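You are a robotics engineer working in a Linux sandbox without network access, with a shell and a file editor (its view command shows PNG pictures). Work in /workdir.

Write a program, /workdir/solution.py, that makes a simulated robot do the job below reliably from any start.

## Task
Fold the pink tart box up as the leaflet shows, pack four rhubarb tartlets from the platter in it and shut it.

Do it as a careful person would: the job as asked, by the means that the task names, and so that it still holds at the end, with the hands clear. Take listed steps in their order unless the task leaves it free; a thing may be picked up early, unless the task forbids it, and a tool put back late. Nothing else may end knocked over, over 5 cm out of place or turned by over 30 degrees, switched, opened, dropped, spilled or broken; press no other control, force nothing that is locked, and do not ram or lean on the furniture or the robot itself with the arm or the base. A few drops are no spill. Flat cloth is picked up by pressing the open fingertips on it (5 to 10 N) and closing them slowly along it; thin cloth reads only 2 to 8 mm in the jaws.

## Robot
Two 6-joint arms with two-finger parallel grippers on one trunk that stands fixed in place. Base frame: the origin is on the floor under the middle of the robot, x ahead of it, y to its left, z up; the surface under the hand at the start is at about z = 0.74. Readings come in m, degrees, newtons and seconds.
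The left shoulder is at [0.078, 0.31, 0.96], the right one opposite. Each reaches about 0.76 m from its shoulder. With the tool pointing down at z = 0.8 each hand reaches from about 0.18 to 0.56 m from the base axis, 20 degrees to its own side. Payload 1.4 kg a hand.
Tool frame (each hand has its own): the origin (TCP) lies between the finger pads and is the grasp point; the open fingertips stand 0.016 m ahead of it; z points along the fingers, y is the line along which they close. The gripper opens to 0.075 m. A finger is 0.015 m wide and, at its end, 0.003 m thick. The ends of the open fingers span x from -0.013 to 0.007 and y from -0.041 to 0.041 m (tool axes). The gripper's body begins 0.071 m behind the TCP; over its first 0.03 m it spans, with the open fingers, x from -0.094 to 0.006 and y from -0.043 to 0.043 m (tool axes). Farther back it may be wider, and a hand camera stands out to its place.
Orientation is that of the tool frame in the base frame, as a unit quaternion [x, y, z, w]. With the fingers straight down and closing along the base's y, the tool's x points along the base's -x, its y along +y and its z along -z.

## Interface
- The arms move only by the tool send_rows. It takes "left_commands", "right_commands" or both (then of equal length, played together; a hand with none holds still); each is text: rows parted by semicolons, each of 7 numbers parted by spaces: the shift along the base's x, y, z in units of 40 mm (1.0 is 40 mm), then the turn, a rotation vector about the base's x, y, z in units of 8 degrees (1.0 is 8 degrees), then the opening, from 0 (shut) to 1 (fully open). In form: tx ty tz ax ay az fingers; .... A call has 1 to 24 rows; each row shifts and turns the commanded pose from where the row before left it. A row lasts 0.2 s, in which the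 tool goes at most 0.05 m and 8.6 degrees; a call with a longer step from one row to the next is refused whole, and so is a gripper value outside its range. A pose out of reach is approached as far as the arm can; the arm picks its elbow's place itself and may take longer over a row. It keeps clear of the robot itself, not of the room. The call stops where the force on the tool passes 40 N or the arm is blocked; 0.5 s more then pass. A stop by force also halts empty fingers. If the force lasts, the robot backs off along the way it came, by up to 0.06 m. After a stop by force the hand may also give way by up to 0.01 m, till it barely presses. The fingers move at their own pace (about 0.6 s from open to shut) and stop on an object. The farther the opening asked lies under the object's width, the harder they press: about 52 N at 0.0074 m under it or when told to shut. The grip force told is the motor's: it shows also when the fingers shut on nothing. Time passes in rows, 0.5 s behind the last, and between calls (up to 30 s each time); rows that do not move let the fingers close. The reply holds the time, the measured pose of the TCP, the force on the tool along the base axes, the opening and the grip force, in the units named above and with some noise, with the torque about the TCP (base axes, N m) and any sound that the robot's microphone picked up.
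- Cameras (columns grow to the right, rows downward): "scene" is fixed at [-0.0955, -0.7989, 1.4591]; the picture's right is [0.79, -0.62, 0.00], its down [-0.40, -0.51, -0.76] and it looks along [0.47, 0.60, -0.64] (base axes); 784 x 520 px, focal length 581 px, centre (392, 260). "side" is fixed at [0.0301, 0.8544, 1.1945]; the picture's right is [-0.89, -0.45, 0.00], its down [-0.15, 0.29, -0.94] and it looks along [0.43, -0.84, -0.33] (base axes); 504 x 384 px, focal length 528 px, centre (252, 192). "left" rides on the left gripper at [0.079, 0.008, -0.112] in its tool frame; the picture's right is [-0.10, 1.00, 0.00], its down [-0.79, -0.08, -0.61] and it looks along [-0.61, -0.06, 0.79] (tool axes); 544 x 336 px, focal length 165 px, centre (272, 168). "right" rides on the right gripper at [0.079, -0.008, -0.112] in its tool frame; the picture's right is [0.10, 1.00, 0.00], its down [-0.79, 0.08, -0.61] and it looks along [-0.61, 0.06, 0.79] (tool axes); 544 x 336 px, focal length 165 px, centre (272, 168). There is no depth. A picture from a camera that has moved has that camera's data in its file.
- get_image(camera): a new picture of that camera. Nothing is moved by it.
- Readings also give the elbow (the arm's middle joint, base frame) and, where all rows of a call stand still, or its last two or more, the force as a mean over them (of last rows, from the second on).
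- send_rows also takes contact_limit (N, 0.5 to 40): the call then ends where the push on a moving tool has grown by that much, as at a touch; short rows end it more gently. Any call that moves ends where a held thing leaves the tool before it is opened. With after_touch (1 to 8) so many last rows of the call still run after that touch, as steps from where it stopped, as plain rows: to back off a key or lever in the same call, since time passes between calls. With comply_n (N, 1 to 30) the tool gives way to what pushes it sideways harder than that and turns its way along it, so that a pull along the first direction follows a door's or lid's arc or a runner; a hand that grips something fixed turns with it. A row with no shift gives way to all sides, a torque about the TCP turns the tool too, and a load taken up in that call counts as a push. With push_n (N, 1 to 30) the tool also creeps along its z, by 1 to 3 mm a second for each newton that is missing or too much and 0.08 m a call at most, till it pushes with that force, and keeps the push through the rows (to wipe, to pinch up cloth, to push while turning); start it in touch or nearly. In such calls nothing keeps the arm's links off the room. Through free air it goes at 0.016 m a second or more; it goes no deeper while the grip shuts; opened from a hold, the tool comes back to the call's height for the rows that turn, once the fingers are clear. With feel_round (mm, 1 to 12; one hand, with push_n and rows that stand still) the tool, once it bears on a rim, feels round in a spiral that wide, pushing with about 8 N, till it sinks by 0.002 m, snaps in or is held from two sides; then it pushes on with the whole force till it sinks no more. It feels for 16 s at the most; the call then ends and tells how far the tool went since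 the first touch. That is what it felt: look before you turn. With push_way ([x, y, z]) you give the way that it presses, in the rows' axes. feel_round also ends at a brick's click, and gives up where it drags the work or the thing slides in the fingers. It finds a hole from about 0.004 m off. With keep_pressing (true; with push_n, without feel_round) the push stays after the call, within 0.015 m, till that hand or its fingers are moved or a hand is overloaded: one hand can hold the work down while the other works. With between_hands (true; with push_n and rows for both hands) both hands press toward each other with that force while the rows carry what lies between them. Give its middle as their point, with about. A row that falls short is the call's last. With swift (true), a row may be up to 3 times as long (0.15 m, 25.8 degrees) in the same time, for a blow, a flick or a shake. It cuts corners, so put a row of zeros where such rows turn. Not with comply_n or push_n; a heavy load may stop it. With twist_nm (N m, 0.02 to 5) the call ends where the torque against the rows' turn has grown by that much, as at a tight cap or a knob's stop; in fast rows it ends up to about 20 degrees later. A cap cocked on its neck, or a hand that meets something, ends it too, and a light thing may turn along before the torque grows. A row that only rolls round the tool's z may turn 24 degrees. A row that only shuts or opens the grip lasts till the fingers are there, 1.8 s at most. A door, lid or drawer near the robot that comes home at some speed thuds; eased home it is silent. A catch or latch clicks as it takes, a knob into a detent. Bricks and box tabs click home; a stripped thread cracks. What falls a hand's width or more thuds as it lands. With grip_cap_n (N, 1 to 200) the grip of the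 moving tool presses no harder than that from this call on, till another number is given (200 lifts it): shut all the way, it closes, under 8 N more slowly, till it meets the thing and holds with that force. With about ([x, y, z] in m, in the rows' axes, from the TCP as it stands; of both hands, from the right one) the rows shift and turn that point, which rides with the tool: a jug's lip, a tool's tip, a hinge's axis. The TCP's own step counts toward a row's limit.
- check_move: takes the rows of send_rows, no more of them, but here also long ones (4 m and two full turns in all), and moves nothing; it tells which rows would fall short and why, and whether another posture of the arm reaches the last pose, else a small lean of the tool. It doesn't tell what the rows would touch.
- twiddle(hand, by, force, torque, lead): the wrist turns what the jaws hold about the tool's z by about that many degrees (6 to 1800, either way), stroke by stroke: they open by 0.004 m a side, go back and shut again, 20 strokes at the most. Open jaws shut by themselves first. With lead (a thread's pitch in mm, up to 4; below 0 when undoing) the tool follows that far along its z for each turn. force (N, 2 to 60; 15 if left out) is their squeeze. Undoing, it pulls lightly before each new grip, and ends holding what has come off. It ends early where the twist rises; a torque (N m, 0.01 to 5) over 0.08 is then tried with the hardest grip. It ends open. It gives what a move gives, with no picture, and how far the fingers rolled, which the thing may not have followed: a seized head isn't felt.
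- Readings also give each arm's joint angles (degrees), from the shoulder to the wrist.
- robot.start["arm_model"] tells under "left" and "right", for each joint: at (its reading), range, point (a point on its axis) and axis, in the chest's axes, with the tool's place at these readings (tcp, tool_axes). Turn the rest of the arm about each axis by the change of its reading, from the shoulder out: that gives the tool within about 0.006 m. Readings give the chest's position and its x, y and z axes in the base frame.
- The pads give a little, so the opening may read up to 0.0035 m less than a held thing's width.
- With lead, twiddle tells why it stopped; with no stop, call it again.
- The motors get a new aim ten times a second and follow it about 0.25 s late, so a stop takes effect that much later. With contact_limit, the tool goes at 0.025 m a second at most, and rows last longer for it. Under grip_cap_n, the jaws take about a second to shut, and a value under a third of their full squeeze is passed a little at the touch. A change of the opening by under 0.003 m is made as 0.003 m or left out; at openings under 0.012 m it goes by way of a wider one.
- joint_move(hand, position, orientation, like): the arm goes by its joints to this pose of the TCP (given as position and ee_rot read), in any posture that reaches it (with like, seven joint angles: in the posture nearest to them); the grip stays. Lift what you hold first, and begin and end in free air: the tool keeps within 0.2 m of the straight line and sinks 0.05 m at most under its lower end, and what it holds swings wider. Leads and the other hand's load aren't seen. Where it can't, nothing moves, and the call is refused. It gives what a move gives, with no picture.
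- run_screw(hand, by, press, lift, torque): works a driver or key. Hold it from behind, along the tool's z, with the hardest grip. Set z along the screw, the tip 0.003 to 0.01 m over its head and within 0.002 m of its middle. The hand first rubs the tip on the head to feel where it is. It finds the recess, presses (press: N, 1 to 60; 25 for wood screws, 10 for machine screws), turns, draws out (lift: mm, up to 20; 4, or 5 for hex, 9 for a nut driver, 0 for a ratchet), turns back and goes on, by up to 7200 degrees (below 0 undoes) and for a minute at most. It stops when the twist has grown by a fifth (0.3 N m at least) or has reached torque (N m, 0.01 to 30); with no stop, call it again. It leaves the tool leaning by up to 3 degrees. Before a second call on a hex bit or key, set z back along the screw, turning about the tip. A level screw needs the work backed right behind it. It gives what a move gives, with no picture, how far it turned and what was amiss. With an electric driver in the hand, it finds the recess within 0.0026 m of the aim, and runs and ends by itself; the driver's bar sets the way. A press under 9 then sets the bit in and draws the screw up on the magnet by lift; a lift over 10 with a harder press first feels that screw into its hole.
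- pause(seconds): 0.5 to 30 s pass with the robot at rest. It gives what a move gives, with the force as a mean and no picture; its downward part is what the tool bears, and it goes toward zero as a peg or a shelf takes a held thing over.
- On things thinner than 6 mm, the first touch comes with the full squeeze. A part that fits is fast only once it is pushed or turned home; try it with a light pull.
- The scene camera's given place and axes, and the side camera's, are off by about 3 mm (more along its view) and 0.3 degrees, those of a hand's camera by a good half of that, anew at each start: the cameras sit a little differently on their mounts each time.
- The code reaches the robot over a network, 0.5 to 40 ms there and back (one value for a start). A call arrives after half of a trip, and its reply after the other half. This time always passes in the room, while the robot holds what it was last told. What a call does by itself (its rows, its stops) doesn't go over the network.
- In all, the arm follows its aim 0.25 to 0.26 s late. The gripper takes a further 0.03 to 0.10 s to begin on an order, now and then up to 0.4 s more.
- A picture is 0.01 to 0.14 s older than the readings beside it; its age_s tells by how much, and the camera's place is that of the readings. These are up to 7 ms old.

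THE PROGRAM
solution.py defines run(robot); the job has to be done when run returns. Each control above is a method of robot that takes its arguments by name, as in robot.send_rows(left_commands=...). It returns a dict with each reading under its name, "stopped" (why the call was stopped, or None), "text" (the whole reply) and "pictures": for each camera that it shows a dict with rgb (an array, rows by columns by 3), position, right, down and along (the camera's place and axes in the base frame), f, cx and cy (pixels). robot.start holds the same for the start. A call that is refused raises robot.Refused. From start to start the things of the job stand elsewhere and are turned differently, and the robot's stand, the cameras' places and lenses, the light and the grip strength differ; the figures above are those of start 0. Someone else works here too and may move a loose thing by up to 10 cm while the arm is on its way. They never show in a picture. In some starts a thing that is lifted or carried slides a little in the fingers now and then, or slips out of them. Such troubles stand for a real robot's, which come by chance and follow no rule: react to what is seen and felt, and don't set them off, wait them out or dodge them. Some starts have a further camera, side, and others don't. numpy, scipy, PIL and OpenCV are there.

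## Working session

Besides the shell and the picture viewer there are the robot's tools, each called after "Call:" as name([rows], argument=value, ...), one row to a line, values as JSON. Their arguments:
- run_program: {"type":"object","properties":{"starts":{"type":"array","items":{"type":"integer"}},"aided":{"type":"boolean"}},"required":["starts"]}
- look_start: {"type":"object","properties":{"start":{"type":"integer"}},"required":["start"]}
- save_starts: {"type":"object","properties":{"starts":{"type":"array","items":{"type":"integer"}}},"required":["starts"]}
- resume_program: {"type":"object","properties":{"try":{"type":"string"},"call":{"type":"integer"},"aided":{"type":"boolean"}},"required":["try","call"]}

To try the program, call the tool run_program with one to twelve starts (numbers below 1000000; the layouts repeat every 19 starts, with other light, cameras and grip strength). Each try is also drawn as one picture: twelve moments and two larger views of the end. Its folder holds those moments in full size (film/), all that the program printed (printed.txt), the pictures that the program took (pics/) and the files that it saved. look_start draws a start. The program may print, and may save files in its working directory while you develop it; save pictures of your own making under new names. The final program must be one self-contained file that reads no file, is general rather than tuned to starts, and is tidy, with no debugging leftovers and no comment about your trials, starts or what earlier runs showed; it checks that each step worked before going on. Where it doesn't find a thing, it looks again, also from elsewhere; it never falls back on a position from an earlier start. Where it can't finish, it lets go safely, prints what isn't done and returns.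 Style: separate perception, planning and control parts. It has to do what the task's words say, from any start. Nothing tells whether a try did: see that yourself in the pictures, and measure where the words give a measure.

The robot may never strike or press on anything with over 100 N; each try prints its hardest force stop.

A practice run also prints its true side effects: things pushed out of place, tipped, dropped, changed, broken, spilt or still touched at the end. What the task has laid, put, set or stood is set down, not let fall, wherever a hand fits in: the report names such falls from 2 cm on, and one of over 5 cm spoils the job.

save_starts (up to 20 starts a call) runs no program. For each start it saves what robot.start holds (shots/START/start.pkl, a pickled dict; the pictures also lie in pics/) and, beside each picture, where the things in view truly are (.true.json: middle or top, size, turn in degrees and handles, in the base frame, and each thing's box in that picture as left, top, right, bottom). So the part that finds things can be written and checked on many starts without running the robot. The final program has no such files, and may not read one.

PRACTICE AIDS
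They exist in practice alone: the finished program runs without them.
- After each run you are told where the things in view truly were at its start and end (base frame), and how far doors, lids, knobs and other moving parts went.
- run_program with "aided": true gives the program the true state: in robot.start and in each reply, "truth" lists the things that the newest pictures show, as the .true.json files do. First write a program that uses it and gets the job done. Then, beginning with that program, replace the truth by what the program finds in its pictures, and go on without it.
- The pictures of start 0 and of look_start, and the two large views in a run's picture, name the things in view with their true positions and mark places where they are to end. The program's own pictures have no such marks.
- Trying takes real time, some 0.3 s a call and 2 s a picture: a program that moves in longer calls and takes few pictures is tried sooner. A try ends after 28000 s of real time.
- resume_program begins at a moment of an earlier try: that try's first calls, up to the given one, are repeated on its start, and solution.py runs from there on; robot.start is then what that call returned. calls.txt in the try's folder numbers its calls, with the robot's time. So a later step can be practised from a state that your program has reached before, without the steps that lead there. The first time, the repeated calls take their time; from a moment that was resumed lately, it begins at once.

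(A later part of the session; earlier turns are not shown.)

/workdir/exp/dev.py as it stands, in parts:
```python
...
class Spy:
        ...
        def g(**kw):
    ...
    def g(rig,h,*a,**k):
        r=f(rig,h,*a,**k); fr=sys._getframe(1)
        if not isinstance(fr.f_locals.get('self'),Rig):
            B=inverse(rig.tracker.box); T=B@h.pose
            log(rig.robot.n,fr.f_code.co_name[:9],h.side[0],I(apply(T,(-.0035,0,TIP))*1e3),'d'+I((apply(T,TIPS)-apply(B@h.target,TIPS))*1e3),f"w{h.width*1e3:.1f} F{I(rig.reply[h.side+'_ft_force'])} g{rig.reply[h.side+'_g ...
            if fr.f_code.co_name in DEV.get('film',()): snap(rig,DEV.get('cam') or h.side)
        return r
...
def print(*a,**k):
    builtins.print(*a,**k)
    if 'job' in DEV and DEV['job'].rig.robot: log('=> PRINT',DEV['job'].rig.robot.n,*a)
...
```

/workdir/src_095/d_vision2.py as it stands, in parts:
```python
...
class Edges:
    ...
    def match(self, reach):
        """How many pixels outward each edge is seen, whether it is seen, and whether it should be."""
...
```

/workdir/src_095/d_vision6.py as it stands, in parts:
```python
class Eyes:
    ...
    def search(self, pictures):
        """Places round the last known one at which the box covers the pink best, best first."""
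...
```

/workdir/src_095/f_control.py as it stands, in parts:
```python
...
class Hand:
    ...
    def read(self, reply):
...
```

```bash
cd /workdir; cp -r src src_102; echo 212; awk '/CK fold_back/{p=1} p' runs/102_start212/trace.txt | sed 's/(left hand): the held.*/held/' | cut -c1-110 | awk '/^== [0-9]+ pack/{n++} n>=4' | head -40; echo 47;  awk '/CK fold_back/{p=1} /CK pack/{p=0} p' runs/102_start47/trace.txt | sed 's/(left hand): the held.*/held/; s/ b[-0-9,]* *$//' | grep -v LOOK | cut -c1-110
```

```text
212
== 481 pack pick l-0.4 393,-166,12
482 travel l 220,340,76 d1,-1,-3 w75.0 F0,0,0 g0 b2,0,0 
484 pack l 219,339,48 d-1,0,1 w75.0 F1,1,2 g0 b2,0,0 
486 pack l 217,338,15 d-3,1,-2 w75.0 F-2,-1,2 g0 b2,0,0 
487 pack l 218,338,15 d0,0,0 w75.0 F-2,0,0 g0 b2,0,0 
489 close_gen l 219,338,16 d0,0,0 w58.0 F1,-1,0 g0 b2,0,0 
490 close_gen l 219,338,16 d0,0,0 w54.2 F2,0,0 g0 b2,0,0 
491 close_gen l 219,338,16 d0,0,0 w49.3 F1,-1,0 g2 b2,0,0 
492 close_gen l 219,338,16 d0,0,0 w48.3 F1,1,1 g1 b2,0,0 
493 pack l 214,341,68 d-5,1,-10 w48.3 F-1,0,-2 g1 b2,0,0 
494 pack l -35,34,76 d-2,3,-2 w48.3 F-2,6,-1 g0 b2,0,0 
=> 494 pack pick l-0.4 b2,0,0
=> PRINT 494 packing tartlet 4: the tartlet is not in the jaws
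495 withdraw r -158,-211,225 d0,0,0 w75.0 F0,0,0 g0 b2,0,0 
499 LOOK leriscsi 87 e1,-1,0  
500 travel l 8,580,223 d4,2,3 w48.3 F3,1,1 g1 b1,-2,0 
501 travel r 4,-5,157 d-3,1,-3 w75.0 F-2,-2,0 g0 b1,-2,0 
505 LOOK leriscsi 89 e1,-3,0  
506 travel r 5,-6,157 d-1,0,-3 w75.0 F-3,0,-1 g0 b1,-3,0 
507 LOOK ri 91 e1,-3,0  
511 travel r -156,-215,223 d3,-2,1 w75.0 F4,0,1 g0 b1,-3,0 
   T 512 rhub -716,-697,12 tilt 0
   ! 512 heard thud, thud, thud, thud
512 travel l 243,371,150 d-1,3,-2 w75.0 F-4,0,-1 g0 b1,-3,0 
514 travel l 218,413,125 d-2,2,-1 w75.0 F3,0,0 g0 b1,-3,0 
516 travel l 172,358,233 d0,0,-1 w75.0 F-1,0,-2 g0 b1,-3,0 
518 travel l 5,579,225 d2,3,4 w75.0 F2,1,1 g0 b1,-3,0 
519 travel r -9,193,150 d-1,-2,-2 w75.0 F-2,-3,0 g0 b1,-3,0 
521 travel r -156,-215,225 d3,-2,3 w75.0 F3,-1,1 g0 b1,-3,0 
522 travel l 3,226,124 d2,1,-2 w75.0 F1,0,1 g0 b1,-3,0 
524 travel l 2,576,222 d-1,0,0 w75.0 F0,0,-1 g0 b1,-3,0 
525 travel r 3,-6,158 d-4,0,-2 w75.0 F-3,-1,-1 g0 b1,-3,0 
526 LOOK ri 92 e1,-3,0  
530 travel r -158,-217,224 d1,-4,2 w75.0 F2,-1,2 g0 b1,-3,0 
531 travel l 242,370,149 d-2,2,-3 w75.0 F-4,1,-1 g0 b1,-3,0 
533 travel l 219,412,125 d0,2,0 w75.0 F3,1,0 g0 b1,-3,0 
535 travel l 171,358,230 d-1,1,-4 w75.0 F-1,1,-2 g0 b1,-3,0 
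537 travel l 6,578,225 d2,2,4 w75.0 F2,2,1 g0 b1,-3,0 
538 travel r -11,193,150 d-4,-2,-3 w75.0 F-1,-2,-1 g0 b1,-3,0 
540 travel r -156,-216,223 d3,-3,2 w75.0 F3,0,1 g0 b1,-3,0 
47
=> CK fold_back 422 818
423 travel l 27,580,222 d1,0,1 w0.0 F2,0,0 g42 b-1,-4,-1 NB=90 
425 travel r 8,-6,158 d1,0,-2 w74.5 F-1,-1,1 g0
== 429 pack pick l-0.1 341,-175,9
430 travel r -95,-214,220 d-2,2,-2 w74.5 F0,1,-2 g0
431 travel l 152,378,78 d-1,1,-2 w75.1 F0,1,2 g0
433 pack l 153,375,46 d-1,-1,-3 w75.1 F0,0,1 g0
435 pack l 150,378,16 d-2,-1,-3 w75.1 F-1,-1,1 g0
436 pack l 153,377,18 d0,0,0 w75.1 F-2,0,0 g0
438 close_gen l 153,377,19 d0,0,0 w58.1 F-1,0,0 g0
439 close_gen l 153,377,19 d0,0,0 w54.1 F0,-1,0 g1
440 close_gen l 154,377,19 d0,0,0 w49.3 F0,0,1 g2
441 close_gen l 154,376,19 d1,0,0 w48.3 F0,-1,1 g1
442 pack l 154,377,79 d1,0,-1 w47.9 F0,1,-1 g1
443 pack l 39,-40,82 d0,2,2 w47.9 F-3,5,-1 g1
   T 445 rhub 384,-209,757 tilt 1
445 pack l 40,-41,16 d0,0,4 w47.9 F0,0,1 g1
446 pack l 41,-38,72 d1,3,-8 w64.9 F-1,0,-2 g0
=> 447 pack pick l-0.1
== 447 pack pick l-0.1 344,-174,9
448 travel l 96,301,80 d-1,1,0 w75.1 F2,0,0 g0
450 pack l 97,302,49 d-1,0,1 w75.1 F0,0,2 g0
452 pack l 98,304,20 d0,1,1 w75.1 F1,1,0 g0
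452 pack l 98,304,20 d0,0,0 w75.1 F1,1,0 g0
454 close_gen l 97,304,20 d0,0,0 w58.1 F0,0,-1 g0
455 close_gen l 98,304,20 d0,0,0 w54.1 F0,0,0 g1
456 close_gen l 98,304,21 d0,0,0 w51.3 F0,0,0 g2
457 close_gen l 97,304,21 d0,0,0 w47.9 F0,1,0 g10
458 pack l 96,301,78 d-1,1,-2 w46.6 F0,0,-2 g2
459 pack l -36,-41,80 d0,2,0 w46.6 F-3,5,0 g2
   T 461 rhub 312,-224,755 tilt 1
461 pack l -34,-44,16 d2,-1,4 w46.6 F0,0,1 g3
462 pack l -37,-40,69 d0,3,-11 w64.6 F0,0,-1 g0
=> 463 pack pick l-0.1
== 463 pack pick l-0.1 341,-175,9
464 travel l 74,424,84 d1,-1,4 w74.8 F3,1,1 g0
466 pack l 70,428,48 d-1,-1,0 w74.8 F0,-1,0 g0
468 pack l 72,428,18 d0,-1,-1 w74.8 F0,0,1 g0
468 pack l 72,428,18 d0,0,0 w74.8 F0,0,1 g0
470 close_gen l 72,427,18 d0,0,0 w57.8 F0,1,0 g0
471 close_gen l 72,427,18 d0,0,0 w54.7 F0,0,0 g1
472 close_gen l 72,428,18 d0,0,0 w49.0 F1,0,-1 g2
473 close_gen l 72,427,18 d0,0,0 w47.3 F0,0,-1 g3
474 pack l 74,424,82 d1,-1,2 w47.3 F0,1,-2 g3
475 pack l 37,30,81 d0,3,1 w47.3 F-2,4,0 g3
   T 477 rhub 373,-140,756 tilt 1
477 pack l 38,29,14 d1,2,2 w47.3 F0,0,1 g4
478 pack l 39,29,74 d2,2,-6 w64.9 F0,-1,-1 g0
=> 479 pack pick l-0.1
== 479 pack pick l-0.5 343,-175,9
480 travel l 23,356,80 d-1,-2,2 w75.1 F2,-1,0 g0
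482 pack l 20,356,46 d-2,0,0 w75.1 F0,0,1 g0
484 pack l 22,358,15 d-2,0,-1 w75.1 F-1,0,2 g0
484 pack l 22,358,15 d0,0,0 w75.1 F-1,0,2 g0
486 close_gen l 22,357,16 d0,0,0 w58.1 F0,0,0 g0
487 close_gen l 22,357,16 d0,0,0 w54.1 F0,0,0 g0
488 close_gen l 22,357,16 d0,0,0 w51.0 F0,0,1 g8
489 close_gen l 22,357,16 d0,0,0 w47.9 F-1,0,0 g2
490 pack l 24,359,79 d0,1,1 w47.9 F0,-1,-2 g2
491 pack l -35,31,81 d1,-2,3 w47.9 F-2,4,-1 g2
   T 493 rhub 301,-148,755 tilt 1
493 pack l -34,34,12 d1,1,2 w47.9 F0,0,2 g3
494 pack l -34,35,74 d1,1,-4 w64.9 F-1,0,-1 g0
=> 495 pack pick l-0.5
497 travel l 22,581,223 d-2,1,2 w64.9 F2,1,0 g0
498 travel r 8,-6,160 d1,0,-1 w74.5 F1,0,1 g0
```

```bash
cd /workdir; cat > t72.py <<'E'
import pickle,sys,cv2,numpy as np,glob,re
ims=[]
for d in sorted(glob.glob(f'runs/{sys.argv[1]}_*')):
    L=open(d+'/trace.txt').read().split('\n'); ws=[]
    for i,l in enumerate(L):
        m=re.match(r'(\d+) close_gen . \S+,(-?\d+) .* w([\d.]+) F\S+ g(\d+)',l)
        if m: ws.append(f'{m[3]}/{m[4]}'); last=int(m[1]); side=l.split()[2]; z=m[2]
        elif ws and re.match(r'\d+ pack .* w[45]',l): ws.append('|'+re.search(r' w([\d.]+)',l)[1]+'/'+re.search(r' g(\d+)',l)[1])
        elif ws and 'held thing' in l: ws.append('!')
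        elif ws and l.startswith('=>'):
            f=next(g[0] for n in range(last,last+30) for g in [glob.glob(f'{d}/p{n:04d}_{side}*.pk')] if g)
            im=np.array(pickle.load(open(f,'rb'))[1]['rgb'],np.uint8)[120:200,222:322]
            im=cv2.resize(im,(200,160),interpolation=cv2.INTER_CUBIC); cv2.putText(im,str(len(ims)),(2,18),0,.6,(0,255,0),2)
            print(len(ims),d[14:],last,'z'+z,' '.join(ws)); ims.append(im); ws=[]
while len(ims)%8: ims.append(ims[0]*0)
cv2.imwrite('v/m.png',np.vstack([np.hstack(ims[i:i+8]) for i in range(0,len(ims),8)])[:,:,::-1])
E
python3 t72.py 102
```

```text
0 206 487 z19 58.1/0 54.0/1 51.4/2 ! 47.7/2 |48.5/1 |48.5/2 |48.5/1
1 206 505 z16 58.1/0 54.0/1 51.4/13 ! 48.1/4 |48.1/3 |48.1/3 |48.1/2
2 206 525 z17 58.1/0 54.0/1 51.1/1 48.1/3 |48.1/2 |48.1/3 |48.1/3
3 206 544 z16 58.1/0 54.0/0 50.0/44 ! 47.4/4 |47.4/2 |47.4/3 |47.4/2
4 212 436 z17 58.0/0 54.2/1 51.9/11 ! 48.3/3 |48.3/3 |48.3/2 |48.3/4
5 212 457 z15 58.0/0 54.0/1 51.2/2 47.3/12 |47.5/3 |47.5/3 |47.3/3
6 212 475 z17 58.0/0 54.2/0 49.6/2 47.3/4 |47.3/4 |47.3/3 |47.3/4
7 212 492 z16 58.0/0 54.2/0 49.3/2 48.3/1 |48.3/1 |48.3/0
8 215 685 z20 58.1/0 54.2/0 ! 51.1/1 ! 47.6/2 |47.6/3 |47.6/2 |47.6/2
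9 215 702 z18 57.7/0 54.6/1 ! 50.7/1 48.4/2 |48.4/2 |48.4/2 |48.4/2
10 215 719 z19 58.1/0 54.2/0 ! 51.1/0 ! 47.6/2 |47.6/3 |47.6/2 |47.6/2
11 215 736 z17 57.7/0 54.6/1 ! 51.1/0 48.4/2 |48.4/2 |48.4/3 |48.4/2
12 216 499 z19 58.1/0 54.1/0 ! 51.3/1 ! 47.6/2 |47.6/3 |47.6/2 |47.6/2
13 216 516 z18 57.5/0 54.7/0 ! 48.6/2 48.3/2 |48.3/1 |48.3/1 |47.9/1
14 216 536 z17 57.8/0 54.1/1 ! 51.3/1 ! 47.6/2 |47.6/2 |47.6/3 |47.6/2
15 216 554 z16 57.8/0 54.7/0 ! 51.0/1 48.3/2 |48.3/2 |48.3/2 |48.3/1
16 218 477 z18 58.0/0 54.1/1 50.4/2 ! 48.1/3 |48.1/3 |48.1/3 |48.1/4
17 218 514 z19 58.0/0 54.1/1 ! 50.4/1 ! 47.8/2 |47.8/3 |47.8/3 |47.8/3
18 218 531 z17 58.0/0 54.1/0 50.4/2 ! 47.8/3 |47.8/3 |47.8/3 |47.8/3
19 218 548 z18 58.0/0 54.1/0 ! 50.4/2 ! 47.8/3 |47.8/3 |47.8/3 |47.8/3
20 219 504 z12 57.7/0 54.9/1 50.1/1 ! 47.6/2 |47.6/2 |47.6/2 |47.6/2
21 219 522 z21 57.4/0 54.6/0 ! 50.7/2 47.3/2 |47.3/2 |47.3/2 |47.3/2
22 219 539 z19 58.0/0 54.0/0 50.1/1 ! 47.6/2 |47.6/2 |47.6/2 |47.6/3
23 219 556 z16 57.7/0 54.6/1 49.8/2 47.3/3 |47.3/3 |47.3/2 |47.3/3
24 41 450 z18 58.0/0 54.1/1 ! 50.4/1 ! 47.8/3 |47.8/2 |47.8/3 |47.8/3
25 41 467 z20 58.0/0 54.1/1 51.2/1 ! 47.6/3 |47.6/3 |47.6/2 |47.6/2
26 41 484 z19 57.7/0 54.6/0 ! 50.2/2 ! 47.6/2 |47.6/3 |47.6/2 |47.6/3
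27 41 501 z14 57.7/0 54.9/1 ! 51.0/2 ! 47.6/3 |47.6/3 |47.6/3 |47.6/3
28 47 441 z19 58.1/0 54.1/1 49.3/2 48.3/1 |47.9/1 |47.9/1 |47.9/1
29 47 457 z21 58.1/0 54.1/1 51.3/2 47.9/10 |46.6/2 |46.6/2 |46.6/3
30 47 473 z18 57.8/0 54.7/1 49.0/2 47.3/3 |47.3/3 |47.3/3 |47.3/4
31 47 489 z16 58.1/0 54.1/0 51.0/8 47.9/2 |47.9/2 |47.9/2 |47.9/3
32 56 511 z18 58.1/0 54.1/1 ! 50.4/1 ! 47.7/3 |47.7/2 |47.7/2 |47.7/3
33 56 529 z19 57.9/0 54.8/0 ! 50.2/2 ! 47.5/2 |47.5/3 |47.5/2 |47.5/3
34 56 546 z19 57.6/0 54.8/1 ! 50.8/1 ! 47.3/2 |47.5/3 |47.5/2 |47.3/2
35 56 563 z16 58.1/0 54.1/0 ! 50.4/1 ! 47.7/2 |47.7/2 |47.7/2 |47.7/3
36 58 531 z17 58.0/0 54.0/0 ! 50.3/1 ! 47.7/2 |47.7/2 |47.7/2 |47.7/2
37 58 549 z17 57.6/0 54.7/0 ! 50.0/1 ! 47.3/2 |47.3/2 |47.3/3 |47.3/2
38 58 567 z19 58.0/0 54.1/0 ! 50.3/1 ! 47.7/3 |47.7/2 |47.7/2 |47.7/3
39 58 602 z15 57.6/0 54.5/0 ! 50.9/1 47.3/2 |47.3/3 |47.3/2 |47.3/2
40 60 439 z19 57.4/0 54.6/0 ! 49.5/1 47.7/2 |47.7/2 |47.7/2 |48.0/3
41 60 459 z33 57.9/0 53.9/1 50.8/0 48.0/0 44.4/0 |44.4/0
42 60 565 z21 58.1/0 54.1/0 50.4/1 ! 47.7/2 |47.7/3 |47.7/2 |47.7/2
43 60 584 z16 57.6/0 54.8/0 49.9/1 47.3/2 |47.3/3 |47.3/3 |47.3/2
44 60 601 z17 58.1/0 54.1/1 ! 50.4/1 ! 47.7/2 |47.7/3 |47.7/2 |47.7/2
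45 67 468 z19 58.0/0 54.1/0 ! 50.2/1 ! 47.8/2 |47.8/3 |47.8/3 |47.8/3
46 67 485 z19 57.7/0 54.9/0 ! 50.2/2 ! 47.6/2 |47.6/3 |47.6/3 |47.6/3
47 67 503 z20 57.7/0 54.6/0 ! 50.7/1 ! 48.1/0 ! 44.2/3 |44.2/3 |44.2/3 |44.2/4
48 67 522 z21 58.0/0 54.1/0 50.2/1 ! 47.8/3 |47.8/2 |47.8/3 |47.8/3
```

View /workdir/v/m.png

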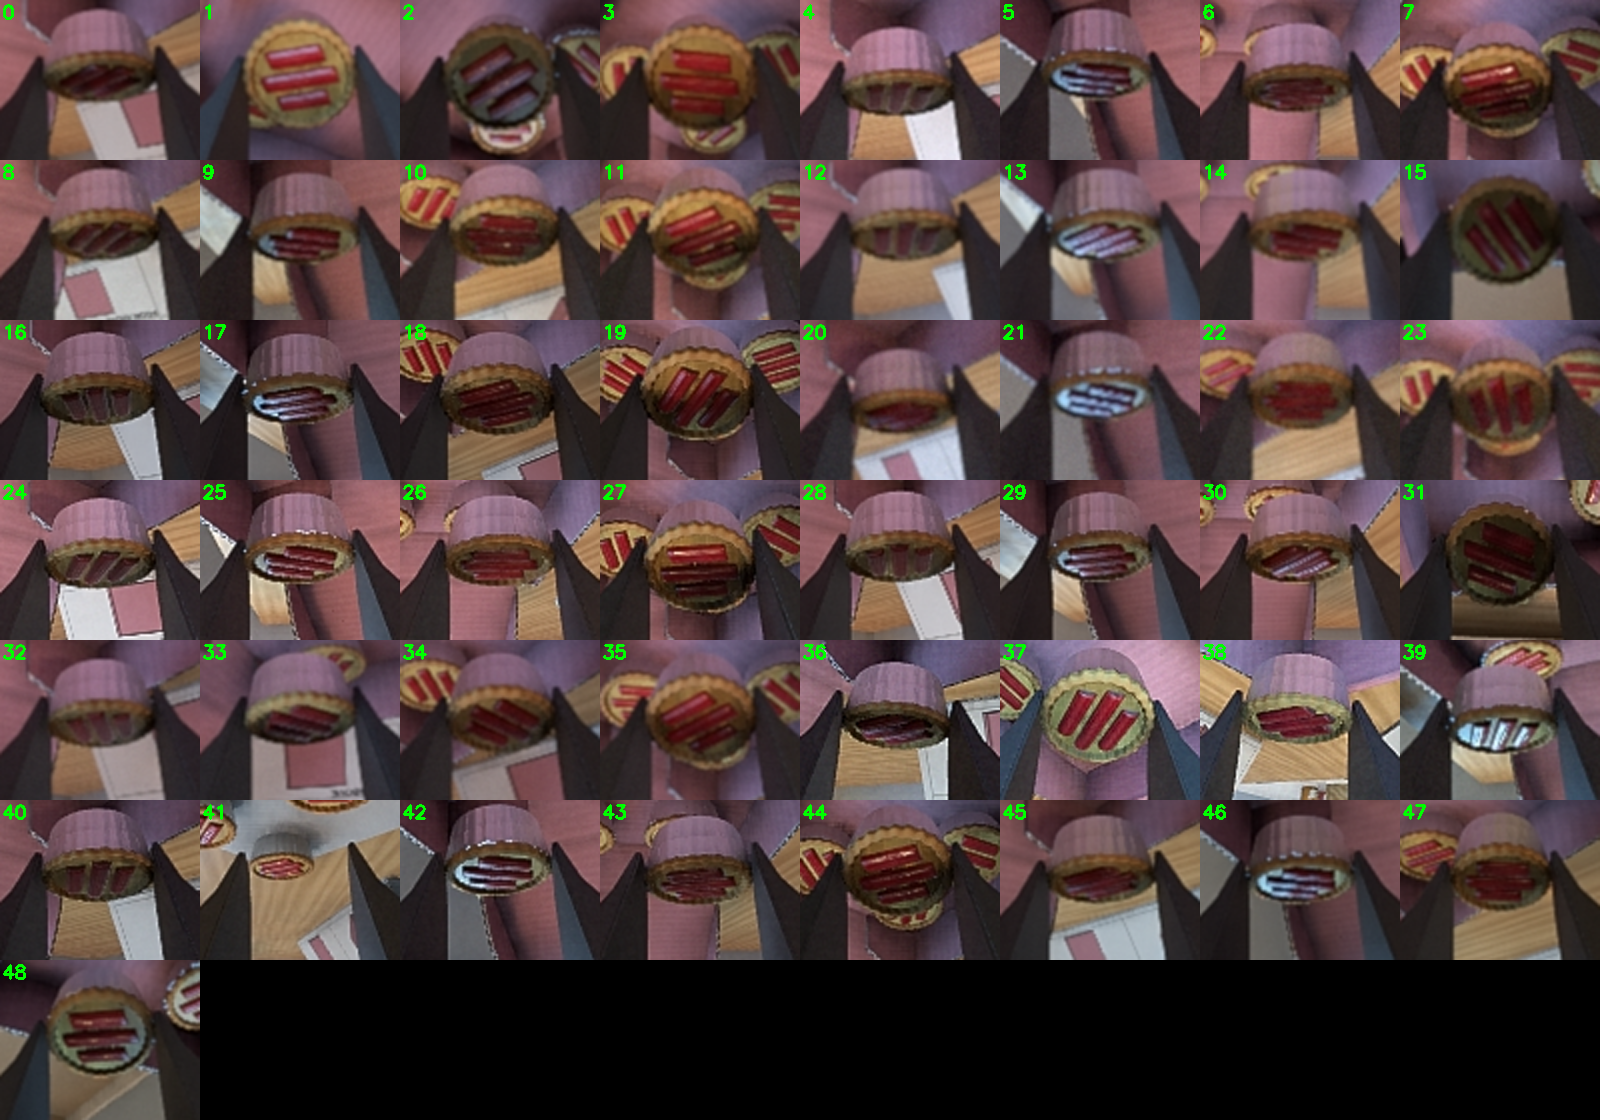

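```bash
cd /workdir; cat > solution.py <<'E'
def run(robot):
    def go(ws, move='0 0 0', **k):
        r = robot.send_rows(left_commands=';'.join(move + ' 0 0 0 %.5f' % (w/75) for w in ws), **k)
        t, go.t = r['time_s'] - go.t, r['time_s']
        return '%s%.1f/%.1f(%.1f)' % ('!' if r['stopped'] else '', r['left_gripper_width']*1e3, r['left_grasp_force'], t)
    go.t = robot.start['time_s']
    for w in [52, 51, 50, 50, 50, 49, 49, 49, 48, 48, 48, 48, 48, 48, 48, 48, 48, 48]:
        print(w, go([w]), go([w]), go([w]*2)); go([75]*2)
E
```

```text
(no output)
```

Call:
resume_program(try="102_start47", call=437)

```text
start 47: the program ran to its end; ended at 915 s after 72 calls; force stops 1, the hardest at 40 N; side effects: tartlet broken; picture: runs/103_start47/film.png
truly, at the start (base frame, m): pink tart box middle [0.39, -0.201, 0.741], turned 143.0 degrees; rhubarb tartlet middle [0.347, 0.259, 0.76], turned 65.0 degrees; pink tart box inside top [0.389, -0.202, 0.743], turned 143.0 degrees; rhubarb tartlet middle [0.31, 0.179, 0.76], turned 102.0 degrees; rhubarb tartlet middle [0.396, 0.139, 0.76], turned 176.0 degrees; rhubarb tartlet middle [0.432, 0.219, 0.76], turned 139.0 degrees; platter middle [0.371, 0.199, 0.744], turned -115.0 degrees; pink tart box right side middle [0.3, -0.134, 0.741], turned to 0.0 degrees (shut 90.0, open 0.0); pink tart box right front ear middle [0.37, -0.04, 0.741], turned to -0.0 degrees (shut 90.0, open 0.0); pink tart box right back ear middle [0.231, -0.228, 0.741], turned to 0.0 degrees (shut 90.0, open 0.0); pink tart box front wall middle [0.459, -0.107, 0.741], turned to -0.0 degrees (shut 90.0, open 0.0); pink tart box wall top middle [0.476, -0.084, 0.741], turned to -0.0 degrees (shut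 90.0, open 0.0); pink tart box inner wall middle [0.493, -0.062, 0.741], turned to 0.0 degrees (shut 90.0, open 0.0); pink tart box back wall middle [0.32, -0.295, 0.741], turned to -0.0 degrees (shut 90.0, open 0.0); pink tart box right lid wing middle [0.17, -0.326, 0.741], turned to 0.0 degrees (shut 90.0, open 0.0); pink tart box left side middle [0.479, -0.267, 0.741], turned to 0.0 degrees (shut 90.0, open 0.0)
truly, at the end (base frame, m): pink tart box middle [0.341, -0.178, 0.741], turned -172.0 degrees; rhubarb tartlet middle [0.347, 0.259, 0.76], turned 65.0 degrees; pink tart box inside top [0.342, -0.18, 0.743], turned -172.0 degrees; rhubarb tartlet middle [0.31, 0.179, 0.76], turned 102.0 degrees; rhubarb tartlet middle [0.396, 0.139, 0.76], turned 176.0 degrees; rhubarb tartlet middle [0.437, 0.218, 0.76], turned 136.0 degrees; platter middle [0.371, 0.199, 0.744], turned -115.0 degrees; pink tart box lid flap middle [0.38, -0.44, 0.899], turned to 60.8 degrees (shut 90.0, open 0.0); pink tart box right lid wing middle [0.289, -0.378, 0.843], turned to 93.7 degrees (shut 90.0, open 0.0); pink tart box lid middle [0.37, -0.375, 0.826], turned to -0.3 degrees (shut 90.0, open 0.0); pink tart box left lid wing middle [0.448, -0.354, 0.843], turned to 95.2 degrees (shut 90.0, open 0.0); pink tart box right back ear middle [0.296, -0.274, 0.767], turned to 90.0 degrees (shut 90.0, open 0.0); pink tart box back wall middle [0.358, -0.288, 0.757], turned to 38.1 degrees (shut 90.0, open 0.0); pink tart box left back ear middle [0.412, -0.257, 0.767], turned to 90.0 degrees (shut 90.0, open 0.0); pink tart box right side middle [0.255, -0.191, 0.767], turned to 89.1 degrees (shut 90.0, open 0.0); pink tart box left front ear middle [0.386, -0.082, 0.767], turned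 to 89.6 degrees (shut 90.0, open 0.0)
truly, parts that move: pink tart box right side turns from 90 (shut) to 0 (open) degrees: 0 at the start, 0 to 132.4 on the way, 89.1 at the end; pink tart box right front ear turns from 90 (shut) to 0 (open) degrees: -0 at the start, -1.4 to 158.1 on the way, 89.6 at the end; pink tart box right back ear turns from 90 (shut) to 0 (open) degrees: 0 at the start, -1.3 to 158 on the way, 90 at the end; pink tart box front wall turns from 90 (shut) to 0 (open) degrees: -0 at the start, -1.6 to 90.8 on the way, 89.4 at the end; pink tart box wall top turns from 90 (shut) to 0 (open) degrees: -0 at the start, -0.1 to 89.6 on the way, 89 at the end; pink tart box inner wall turns from 90 (shut) to 0 (open) degrees: 0 at the start, 0 to 134.5 on the way, 90.2 at the end; pink tart box back wall turns from 90 (shut) to 0 (open) degrees: -0 at the start, -1.8 to 38.1 on the way, 38.1 at the end; pink tart box right lid wing turns from 90 (shut) to 0 (open) degrees: 0 at the start, 0 to 162.1 on the way, 93.7 at the end
52 !51.0/0.8(1.0) 51.0/1.5(0.7) 51.0/1.7(0.9)
51 !49.6/1.4(0.9) 49.6/2.0(0.8) 49.6/1.4(0.9)
50 !50.0/1.2(1.1) 50.0/1.3(0.7) 50.0/1.9(0.9)
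50 !47.6/2.3(0.8) 50.0/1.9(1.3) 50.0/1.3(0.9)
50 49.6/1.4(1.7) 49.6/2.0(0.7) 49.6/1.3(0.9)
49 !49.0/2.2(1.0) 49.0/1.8(0.7) 49.0/2.2(1.0)
49 !47.6/2.1(0.9) 47.6/2.2(0.7) 47.6/2.8(0.9)
49 !49.0/2.0(1.2) 49.0/2.4(0.8) 49.0/2.1(0.9)
48 !45.6/4.0(0.9) 48.3/2.7(1.3) 48.3/2.8(0.9)
48 !45.6/4.1(1.0) 45.6/4.7(1.2) 47.9/2.0(1.4)
48 !45.9/3.8(0.9) 45.6/4.0(1.2) 46.2/3.5(0.9)
48 !45.9/4.1(1.0) 45.6/5.0(1.2) 47.9/2.7(1.4)
48 !45.9/3.6(0.9) 45.6/4.9(1.2) 48.6/0.8(1.5)
48 !47.9/1.0(1.0) 47.9/1.0(0.7) 47.9/1.4(0.9)
48 !47.9/0.8(1.1) 47.9/1.0(0.8) 47.9/0.7(0.9)
48 !46.6/1.3(1.0) 46.6/2.2(0.7) 46.6/1.4(0.9)
48 !47.6/1.1(1.1) 47.6/1.5(0.7) 47.6/0.8(0.9)
48 !47.9/0.8(1.1) 47.9/1.0(0.7) 47.9/1.0(1.0)
```

```bash
cd /workdir; cat > solution.py <<'E'
def run(robot):
    def go(ws, move='0 0 0', **k):
        r = robot.send_rows(left_commands=';'.join(move + ' 0 0 0 %.5f' % (w/75) for w in ws), **k)
        go.w = r['left_gripper_width']*1e3
        return '%s%.1f/%.1f' % ('!' if r['stopped'] else '', r['left_gripper_width']*1e3, r['left_grasp_force'])
    for w in [49.5]*8+[48.5]*4+[47.5]*4+[46.5]*3:
        out = []
        for i in range(3):
            a = go([w]); h = go.w + .5
            out.append(' '.join([a, go([h]), go([h]*3)])); go([75 if i else 62]*2)
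        print(w, ' | '.join(out))
    print([go([49.5+26]if 0 else [70]) for i in range(14)])
E
awk '/CK fold_back/{p=1} /CK pack/{p=0} p' runs/102_start60/trace.txt | grep -E 'pack|T ' | sed 's/(left hand): the held.*/held/; s/ b[-0-9,]* *$//' | sed -n 12,62p | cut -c1-100
```

```text
449 pack l 297,393,45 d-2,0,-3 w74.8 F-4,-1,0 g0
451 pack l 298,393,13 d-3,-1,-6 w74.8 F2,1,6 g0
453 pack l 306,394,22 d0,0,0 w74.8 F5,0,0 g0
   T 457 rhub 621,268,760 tilt 0
460 pack l 291,392,79 d1,0,-1 w44.4 F5,0,-1 g0
=> 460 pack pick l-0.1
=> PRINT 460 packing tartlet 2: the tartlet is not in the jaws
== 479 pack pick l-0.1 394,-165,11
482 pack l 306,376,56 d4,-1,7 w75.0 F-1,0,1 g0
484 pack l 308,378,28 d7,-1,10 w75.0 F0,0,0 g0
=> 484 pack pick l-0.1
=> PRINT 484 packing tartlet 2: a finger has landed on a tartlet
== 504 pack pick l-0.1 394,-165,11
507 pack l 305,377,53 d3,1,4 w75.0 F-1,0,1 g0
509 pack l 310,377,29 d8,-1,10 w75.0 F0,0,1 g0
=> 509 pack pick l-0.1
=> PRINT 509 packing tartlet 2: a finger has landed on a tartlet
== 529 pack pick l-0.1 393,-165,11
532 pack l 305,377,54 d3,0,6 w75.0 F-1,-1,0 g0
534 pack l 309,377,28 d7,-1,9 w75.0 F0,0,0 g0
=> 534 pack pick l-0.1
=> PRINT 534 packing tartlet 2: a finger has landed on a tartlet
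== 554 pack pick l-0.1 394,-166,11
557 pack l 309,377,57 d7,-1,9 w75.0 F0,0,0 g0
559 pack l 308,380,27 d6,0,8 w75.0 F1,0,1 g0
560 pack l 304,380,20 d0,0,0 w75.0 F-1,-1,1 g0
566 pack l 292,375,67 d-5,-1,-13 w47.7 F-1,0,-1 g3
567 pack l -38,-40,78 d-1,3,-2 w47.7 F-3,4,0 g2
   T 569 rhub 364,-218,755 tilt 0
569 pack l -37,-45,18 d0,-2,6 w47.7 F-1,1,3 g2
570 pack l -39,-42,69 d-2,2,-11 w64.7 F0,1,-2 g0
=> 571 pack pick l-0.1
== 571 pack pick l-0.1 391,-166,11
575 pack l 266,266,52 d2,-1,4 w74.8 F-1,0,2 g0
577 pack l 269,267,24 d4,-2,6 w74.8 F0,-1,1 g0
579 pack l 263,270,15 d0,0,0 w74.8 F-4,0,0 g0
585 pack l 257,270,68 d-5,2,-13 w47.3 F-1,0,-2 g3
586 pack l 33,30,72 d-4,4,-8 w47.3 F-2,4,0 g3
   T 588 rhub 423,-134,755 tilt 0
588 pack l 35,26,13 d-2,0,2 w47.3 F1,1,1 g2
589 pack l 33,29,69 d-4,3,-11 w65.3 F-1,1,-2 g0
=> 590 pack pick l-0.1
== 590 pack pick l-0.4 392,-166,11
593 pack l 218,339,49 d2,-2,3 w75.0 F1,1,2 g0
595 pack l 218,339,20 d2,-2,3 w75.0 F0,0,0 g0
596 pack l 216,341,16 d0,0,0 w75.0 F1,0,1 g0
602 pack l 210,346,67 d-5,2,-11 w47.7 F0,0,-2 g3
603 pack l -33,31,76 d0,0,-2 w47.7 F-3,4,-2 g2
   T 605 rhub 355,-141,755 tilt 0
605 pack l -34,32,13 d-1,1,3 w47.7 F1,-1,2 g2
606 pack l -33,29,78 d0,-3,0 w64.7 F-3,5,0 g0
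```

Call:
resume_program(try="102_start47", call=437)

```text
start 47: the program ran to its end; ended at 1078 s after 242 calls; force stops 0; side effects: none; picture: runs/104_start47/film.png
truly, at the start (base frame, m): pink tart box middle [0.39, -0.201, 0.741], turned 143.0 degrees; rhubarb tartlet middle [0.347, 0.259, 0.76], turned 65.0 degrees; pink tart box inside top [0.389, -0.202, 0.743], turned 143.0 degrees; rhubarb tartlet middle [0.31, 0.179, 0.76], turned 102.0 degrees; rhubarb tartlet middle [0.396, 0.139, 0.76], turned 176.0 degrees; rhubarb tartlet middle [0.432, 0.219, 0.76], turned 139.0 degrees; platter middle [0.371, 0.199, 0.744], turned -115.0 degrees; pink tart box right side middle [0.3, -0.134, 0.741], turned to 0.0 degrees (shut 90.0, open 0.0); pink tart box right front ear middle [0.37, -0.04, 0.741], turned to -0.0 degrees (shut 90.0, open 0.0); pink tart box right back ear middle [0.231, -0.228, 0.741], turned to 0.0 degrees (shut 90.0, open 0.0); pink tart box front wall middle [0.459, -0.107, 0.741], turned to -0.0 degrees (shut 90.0, open 0.0); pink tart box wall top middle [0.476, -0.084, 0.741], turned to -0.0 degrees (shut 90.0, open 0.0); pink tart box inner wall middle [0.493, -0.062, 0.741], turned to 0.0 degrees (shut 90.0, open 0.0); pink tart box back wall middle [0.32, -0.295, 0.741], turned to -0.0 degrees (shut 90.0, open 0.0); pink tart box right lid wing middle [0.17, -0.326, 0.741], turned to 0.0 degrees (shut 90.0, open 0.0); pink tart box left side middle [0.479, -0.267, 0.741], turned to 0.0 degrees (shut 90.0, open 0.0)
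truly, at the end (base frame, m): pink tart box middle [0.341, -0.178, 0.741], turned -172.0 degrees; rhubarb tartlet middle [0.348, 0.258, 0.76], turned 65.0 degrees; pink tart box inside top [0.342, -0.18, 0.743], turned -172.0 degrees; rhubarb tartlet middle [0.311, 0.179, 0.76], turned 102.0 degrees; rhubarb tartlet middle [0.396, 0.139, 0.76], turned 176.0 degrees; rhubarb tartlet middle [0.442, 0.216, 0.76], turned 131.0 degrees; platter middle [0.372, 0.199, 0.744], turned -115.0 degrees; pink tart box lid flap middle [0.38, -0.44, 0.899], turned to 60.8 degrees (shut 90.0, open 0.0); pink tart box right lid wing middle [0.289, -0.378, 0.843], turned to 93.7 degrees (shut 90.0, open 0.0); pink tart box lid middle [0.37, -0.375, 0.826], turned to -0.3 degrees (shut 90.0, open 0.0); pink tart box left lid wing middle [0.448, -0.354, 0.843], turned to 95.2 degrees (shut 90.0, open 0.0); pink tart box right back ear middle [0.296, -0.274, 0.767], turned to 90.0 degrees (shut 90.0, open 0.0); pink tart box back wall middle [0.358, -0.288, 0.757], turned to 38.1 degrees (shut 90.0, open 0.0); pink tart box left back ear middle [0.412, -0.257, 0.767], turned to 90.0 degrees (shut 90.0, open 0.0); pink tart box right side middle [0.255, -0.191, 0.767], turned to 89.1 degrees (shut 90.0, open 0.0); pink tart box front wall middle [0.328, -0.087, 0.767], turned to 89.4 degrees (shut 90.0, open 0.0)
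truly, parts that move: pink tart box right side turns from 90 (shut) to 0 (open) degrees: 0 at the start, 0 to 89.1 on the way, 89.1 at the end; pink tart box right front ear turns from 90 (shut) to 0 (open) degrees: -0 at the start, -0 to -0 on the way, -0 at the end; pink tart box right back ear turns from 90 (shut) to 0 (open) degrees: 0 at the start, 0 to 90 on the way, 90 at the end; pink tart box front wall turns from 90 (shut) to 0 (open) degrees: -0 at the start, -0 to 89.4 on the way, 89.4 at the end; pink tart box wall top turns from 90 (shut) to 0 (open) degrees: -0 at the start, -0 to -0 on the way, -0 at the end; pink tart box inner wall turns from 90 (shut) to 0 (open) degrees: 0 at the start, 0 to 0 on the way, 0 at the end; pink tart box back wall turns from 90 (shut) to 0 (open) degrees: -0 at the start, -0 to 38.1 on the way, 38.1 at the end; pink tart box right lid wing turns from 90 (shut) to 0 (open) degrees: 0 at the start, 0 to 93.7 on the way, 93.7 at the end
49.5 !46.9/3.3 47.3/3.4 47.3/3.9 | !49.3/1.7 49.3/1.8 49.3/1.6 | !47.3/2.8 47.3/3.3 47.3/2.7
49.5 !47.3/3.3 47.3/3.0 47.3/2.9 | !49.6/1.7 49.6/1.7 49.6/1.7 | !47.3/2.9 47.3/3.1 47.3/3.3
49.5 !49.0/2.3 49.0/1.8 49.0/2.0 | !48.3/1.8 48.3/2.9 48.3/2.7 | !47.9/2.3 47.9/3.0 47.9/2.6
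49.5 !49.0/1.8 49.0/2.1 49.0/2.3 | !49.3/1.7 49.3/1.4 49.3/1.9 | !48.3/2.3 48.3/2.6 48.3/2.3
49.5 !47.9/2.1 47.9/2.4 47.9/2.7 | !47.9/2.4 47.9/2.2 47.9/2.9 | !49.0/2.0 49.0/1.9 49.0/1.6
49.5 !47.6/2.3 47.6/2.5 47.6/2.9 | !48.3/2.6 48.3/2.7 48.3/2.5 | !47.9/2.1 47.9/2.5 47.9/2.5
49.5 !47.6/2.4 47.6/3.7 47.6/3.0 | !48.6/2.3 48.6/2.3 48.6/2.0 | !47.3/3.2 47.3/3.3 47.3/3.1
49.5 !47.3/2.5 47.6/2.9 47.6/3.0 | !48.6/2.0 48.6/2.4 48.6/2.1 | !47.9/2.9 47.9/3.1 47.9/2.8
48.5 !46.2/3.0 46.2/3.6 46.2/3.9 | 48.6/2.5 48.6/1.4 48.6/2.0 | !46.2/3.6 46.2/3.0 46.2/3.8
48.5 !46.6/3.4 46.6/3.3 46.6/3.3 | !47.9/2.3 47.9/2.2 47.9/3.0 | !47.3/2.6 47.3/2.5 47.3/2.6
48.5 !46.6/3.0 46.9/3.2 46.9/3.4 | !46.9/2.5 46.9/3.3 46.9/2.8 | !46.2/2.6 46.2/3.1 46.2/3.2
48.5 !46.6/2.9 46.6/2.7 46.6/2.6 | !47.9/1.9 47.9/2.7 47.9/2.3 | !46.6/3.0 46.6/3.2 46.6/3.0
47.5 !45.2/3.6 45.2/4.5 45.2/4.3 | !47.6/2.6 47.6/2.1 47.6/2.6 | !46.2/3.0 46.2/2.8 46.2/3.2
47.5 !47.3/2.6 47.6/2.5 47.6/2.3 | !45.9/2.9 46.2/3.3 45.9/3.2 | !47.3/2.2 47.3/2.0 47.3/2.1
47.5 !47.3/2.6 47.3/2.9 47.3/3.3 | !46.2/2.7 46.2/3.3 46.2/2.7 | !47.3/2.4 47.6/2.6 47.3/2.6
47.5 !47.3/2.8 47.6/2.8 47.6/2.8 | !45.9/3.7 45.9/3.5 45.9/3.7 | !45.2/3.8 45.2/4.2 45.2/4.0
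46.5 !45.6/3.5 45.6/4.6 45.6/4.3 | !44.5/4.3 44.9/5.0 44.5/4.8 | !44.9/3.9 45.2/4.8 45.2/4.3
46.5 !45.6/3.8 45.6/4.2 45.6/3.7 | !44.5/4.1 44.5/4.3 44.5/5.1 | !44.2/5.4 44.2/5.7 44.2/5.1
46.5 !45.9/3.5 45.9/3.7 45.9/3.9 | !44.2/5.0 44.5/5.3 44.5/5.1 | !44.2/4.9 44.2/5.2 44.2/5.4
['70.0/0.0', '70.0/0.1', '70.0/0.1', '70.0/0.1', '70.0/0.0', '70.0/0.0', '70.0/0.0', '70.0/0.1', '70.0/0.0', '70.0/0.0', '70.0/0.0', '70.0/0.0', '70.0/0.1', '70.0/0.0']
```

```bash
cd /workdir; grep -E '^(44[7-9]|45[0-9]) ' runs/102_start60/trace.txt | cut -c1-90; python3 - <<'E'
import glob,re
out=[]
for f in sorted(glob.glob('runs/102_*/trace.txt')):
    L=[l for l in open(f).read().split('\n') if re.match(r'\d+ (pack|close_gen) ',l)]
    for a,b in zip(L,L[1:]):
        if ' pack ' in a and 'close_gen' in b:
            p,q=([int(x) for x in l.split()[3].split(',')] for l in (a,b)); out.append(q[2]-p[2])
print(out)
E
awk '/^== [0-9]+ roll_in/{p=1} /CK fold_front/{p=0} p' runs/102_start206/trace.txt | cut -c1-130; echo; awk '/^== [0-9]+ roll_in/{p=1} /CK fold_front/{p=0} p' runs/095_start206/trace.txt | grep -E 'seat|click|==' | cut -c1-130; sed -n '/def roll_in/,/def lift_back/p' src/h_folds.py; sed -n '/^ROLL/,/^LID_UP/p' src/e_plan2.py
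```

```text
447 travel l 286,394,70 d-4,2,-11 w74.8 F-5,-2,0 g0 b1,0,0 
449 pack l 297,393,45 d-2,0,-3 w74.8 F-4,-1,0 g0 b1,0,0 
451 pack l 298,393,13 d-3,-1,-6 w74.8 F2,1,6 g0 b1,0,0 
453 pack l 306,394,22 d0,0,0 w74.8 F5,0,0 g0 b1,0,0 
455 close_gen l 314,394,33 d3,0,4 w57.9 F-2,1,1 g0 b1,0,0 
456 close_gen l 314,394,33 d3,0,4 w53.9 F-2,-1,0 g1 b1,0,0 
457 close_gen l 314,394,33 d3,0,4 w50.8 F-1,0,-1 g0 b1,0,0 
458 close_gen l 313,394,32 d3,0,3 w48.0 F-2,0,0 g0 b1,0,0 
459 close_gen l 314,394,33 d3,0,4 w44.4 F-5,-1,0 g0 b1,0,0 
[1, 1, 0, 0, -4, 1, 0, 1, 1, 1, 1, 0, 1, 1, 0, 1, 0, 1, 1, 1, -2, 3, 0, 1, 2, 1, 1, -2, 1, 0, 0, 1, 0, 0, 0, 0, 0, 1, 0, -2, 0, 11, 1, 1, 1, 1, 2, 1, 0]
== 303 roll_in front l0.2 373,-123,12
304 travel l -35,158,98 d1,-1,-2 w74.7 F0,-1,2 g0 b1,-2,0 
305 LOOK le 72 e3,-4,0 FF87-9 
306 roll_in l -36,109,49 d-1,2,-1 w74.7 F-2,2,2 g0 b2,-5,0 
306 roll_in l -36,109,49 d0,0,0 w74.7 F-2,2,2 g0 b2,-5,0 
307 swing l -33,68,69 d3,-3,2 w74.7 F-3,4,1 g1 b2,-5,0 fr=84 FF=89 
308 roll_in l -32,68,67 d1,-2,1 w74.7 F0,3,2 g0 b2,-5,0 
309 roll_in l -32,75,59 d3,-7,5 w42.9 F0,2,2 g1 b2,-5,0 fr=89 
310 roll_in l -33,75,45 d2,-6,-1 w37.0 F-3,3,2 g0 b2,-5,0 top=5 in=76 
311 roll_in l -32,73,39 d3,-6,-3 w30.7 F-2,3,3 g2 b2,-5,0 top=8 in=100 
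312 roll_in l -31,72,37 d4,-6,4 w30.7 F-4,5,5 g1 b2,-5,0 in=106 fr=90 
313 roll_in l -30,75,22 d6,-6,8 w21.8 F-3,7,9 g4 b2,-5,0 in=136 top=12 
314 roll_in l -29,78,21 d6,-9,16 w14.1 F0,4,14 g25 b2,-5,0 top=28 in=134 NF=91 
315 roll_in l -29,80,21 d6,-7,16 w10.7 F2,3,17 g59 b2,-5,0 top=39 in=131 
316 seat l -32,78,14 d5,-10,-1 w15.2 F-2,4,6 g6 b2,-5,0 in=129 top=37 
317 let_off r 0,-89,41 d0,1,1 w74.4 F1,-1,9 g0 b2,-5,0 
318 let_off r 1,-90,114 d1,0,-1 w74.7 F0,0,-2 g0 b1,-5,0 
319 seat l -34,79,14 d3,-9,-1 w8.5 F-1,2,6 g40 b2,-7,1 tilt2 in=125 top=53 bk=-2 
320 seat l -34,79,12 d0,0,-2 w11.8 F3,0,5 g1 b1,-5,1 in=115 top=60 N=88 bk=-0 
321 seat l -35,79,9 d0,0,-3 w11.8 F-4,4,7 g0 b2,-6,1 in=108 top=71 
322 seat l -36,79,9 d-1,0,0 w11.8 F-4,4,6 g0 b2,-7,2 in=105 top=74 
323 seat l -37,79,9 d-1,0,0 w11.8 F-2,4,6 g0 b2,-7,2 in=102 top=77 
   ! 324 heard click, click
324 seat l -36,78,9 d0,0,1 w11.8 F2,2,7 g0 b2,-7,2 in=100 top=80 
325 seat l -36,79,9 d1,1,0 w11.8 F0,0,7 g0 b2,-7,2 
326 roll_in l -35,79,11 d1,0,2 w31.8 F2,-1,1 g0 b3,-15,2 
327 roll_in l -28,89,68 d-2,1,-4 w31.8 F0,0,-1 g0 b-2,-2,2 
328 LOOK le 84 e3,-1,0 top80+6 in99-6 
=> 328 roll_in front l0.2 b3,-2,0 top=80 in=99 fr=90 NF=90 FF=90 N=89 F=89

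== 316 roll_in front l0.1 340,-62,-19
330 seat l -48,81,15 d4,-7,0 w14.4 F1,2,7 g4 b-2,-2,1 top=42 
333 seat l -49,83,14 d2,-5,-1 w8.1 F-1,4,5 g53 b-2,-3,1 in=124 top=56 bk=-2 
   ! 334 heard click, click
334 seat l -49,82,11 d0,0,-4 w11.8 F3,-1,5 g0 b-3,-4,1 in=96 top=83 N=89 bk=0 
335 seat l -49,82,10 d0,-1,-1 w11.8 F2,0,5 g0 b-4,-6,0 in=90 top=89 
336 seat l -49,83,9 d0,1,-1 w11.8 F2,0,6 g0 b-5,-6,0 
    def roll_in(self, stroke):
        """Push the front wall upright, roll the inner wall in and press its tabs home."""
        rig, hand = self.rig, self.begin(stroke)
        box, raised = self.tracker.box, 0
        self.tracker.doubt("front", "inner")
        rig.glide(hand, box @ stroke.shove[1], step=0.015)
        rig.settle(hand, box @ stroke.shove[1], 0.003)
        self.swing(hand, stroke, -52, 0.037, lift=0)
        rig.glide(hand, line(hand.pose, box @ stroke.roll[0], 0.005)[0], push=-3 * box[:3, 1], rest=1)
        rig.heard = ""
        for tool, width, down in zip(box @ stroke.roll, stroke.widths, (0, 3, 5, 7, 9, 12)):
            raised += 0.6 * (hand.target[2, 3] - raised - hand.pose[2, 3])
            rig.glide(hand, shifted(tool, raised * Z), [width], -4 * box[:3, 1] - down * Z,
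                      step=0.005, degrees=3, rest=1)
        rig.grip(hand, 0.0)
        if not 0.002 < hand.width < 0.015:
            rig.glide(hand, [hand.pose] * 3 + [backed(hand.pose, 0.07)], FULL_OPEN, step=0.02)
            raise Stuck("the inner wall has not gone down")
        clicks = self.seat(hand, stroke)
        rig.glide(hand, hand.pose, GAPE if clicks else FULL_OPEN, rest=1)
        rig.glide(hand, box @ stroke.away, step=0.02)
        if not clicks:
            raise Stuck("the tabs have not clicked")
        self.tracker.expect_creases(LOCKED, 2)
        self.eyes.look(hand.side)

    def seat(self, hand, stroke):
        """Press the roll down with the palm while the jaws work its tabs over the slots."""
        rig, box = self.rig, self.tracker.box
        rig.glide(hand, box @ stroke.seat, 0.016, np.outer((0, 3, 8), -Z) - 2 * box[:3, 1], degrees=4, rest=1, at=PALM)
        self.let_off(rig.other(hand))
        rig.grip(hand, 0.0)
        widths = [0] * 3 + [0.012, 0.012, 0.006] * 3 + [0.012] * 3
        since_click = 0
        for force in (28, 31, 34, 34, 34, 34):
            pushes = [force / 2] + [force] * (len(widths) - 3) + [force / 2 + 3, 6]
            since_click += rig.heard.count("click") >= 2
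            rig.follow(hand, [hand.q] * len(widths), widths, np.outer(pushes, -Z), at=PALM)
            if since_click == 2:
                break
        return rig.heard.count("click")

    def lift_back(self, stroke):
```

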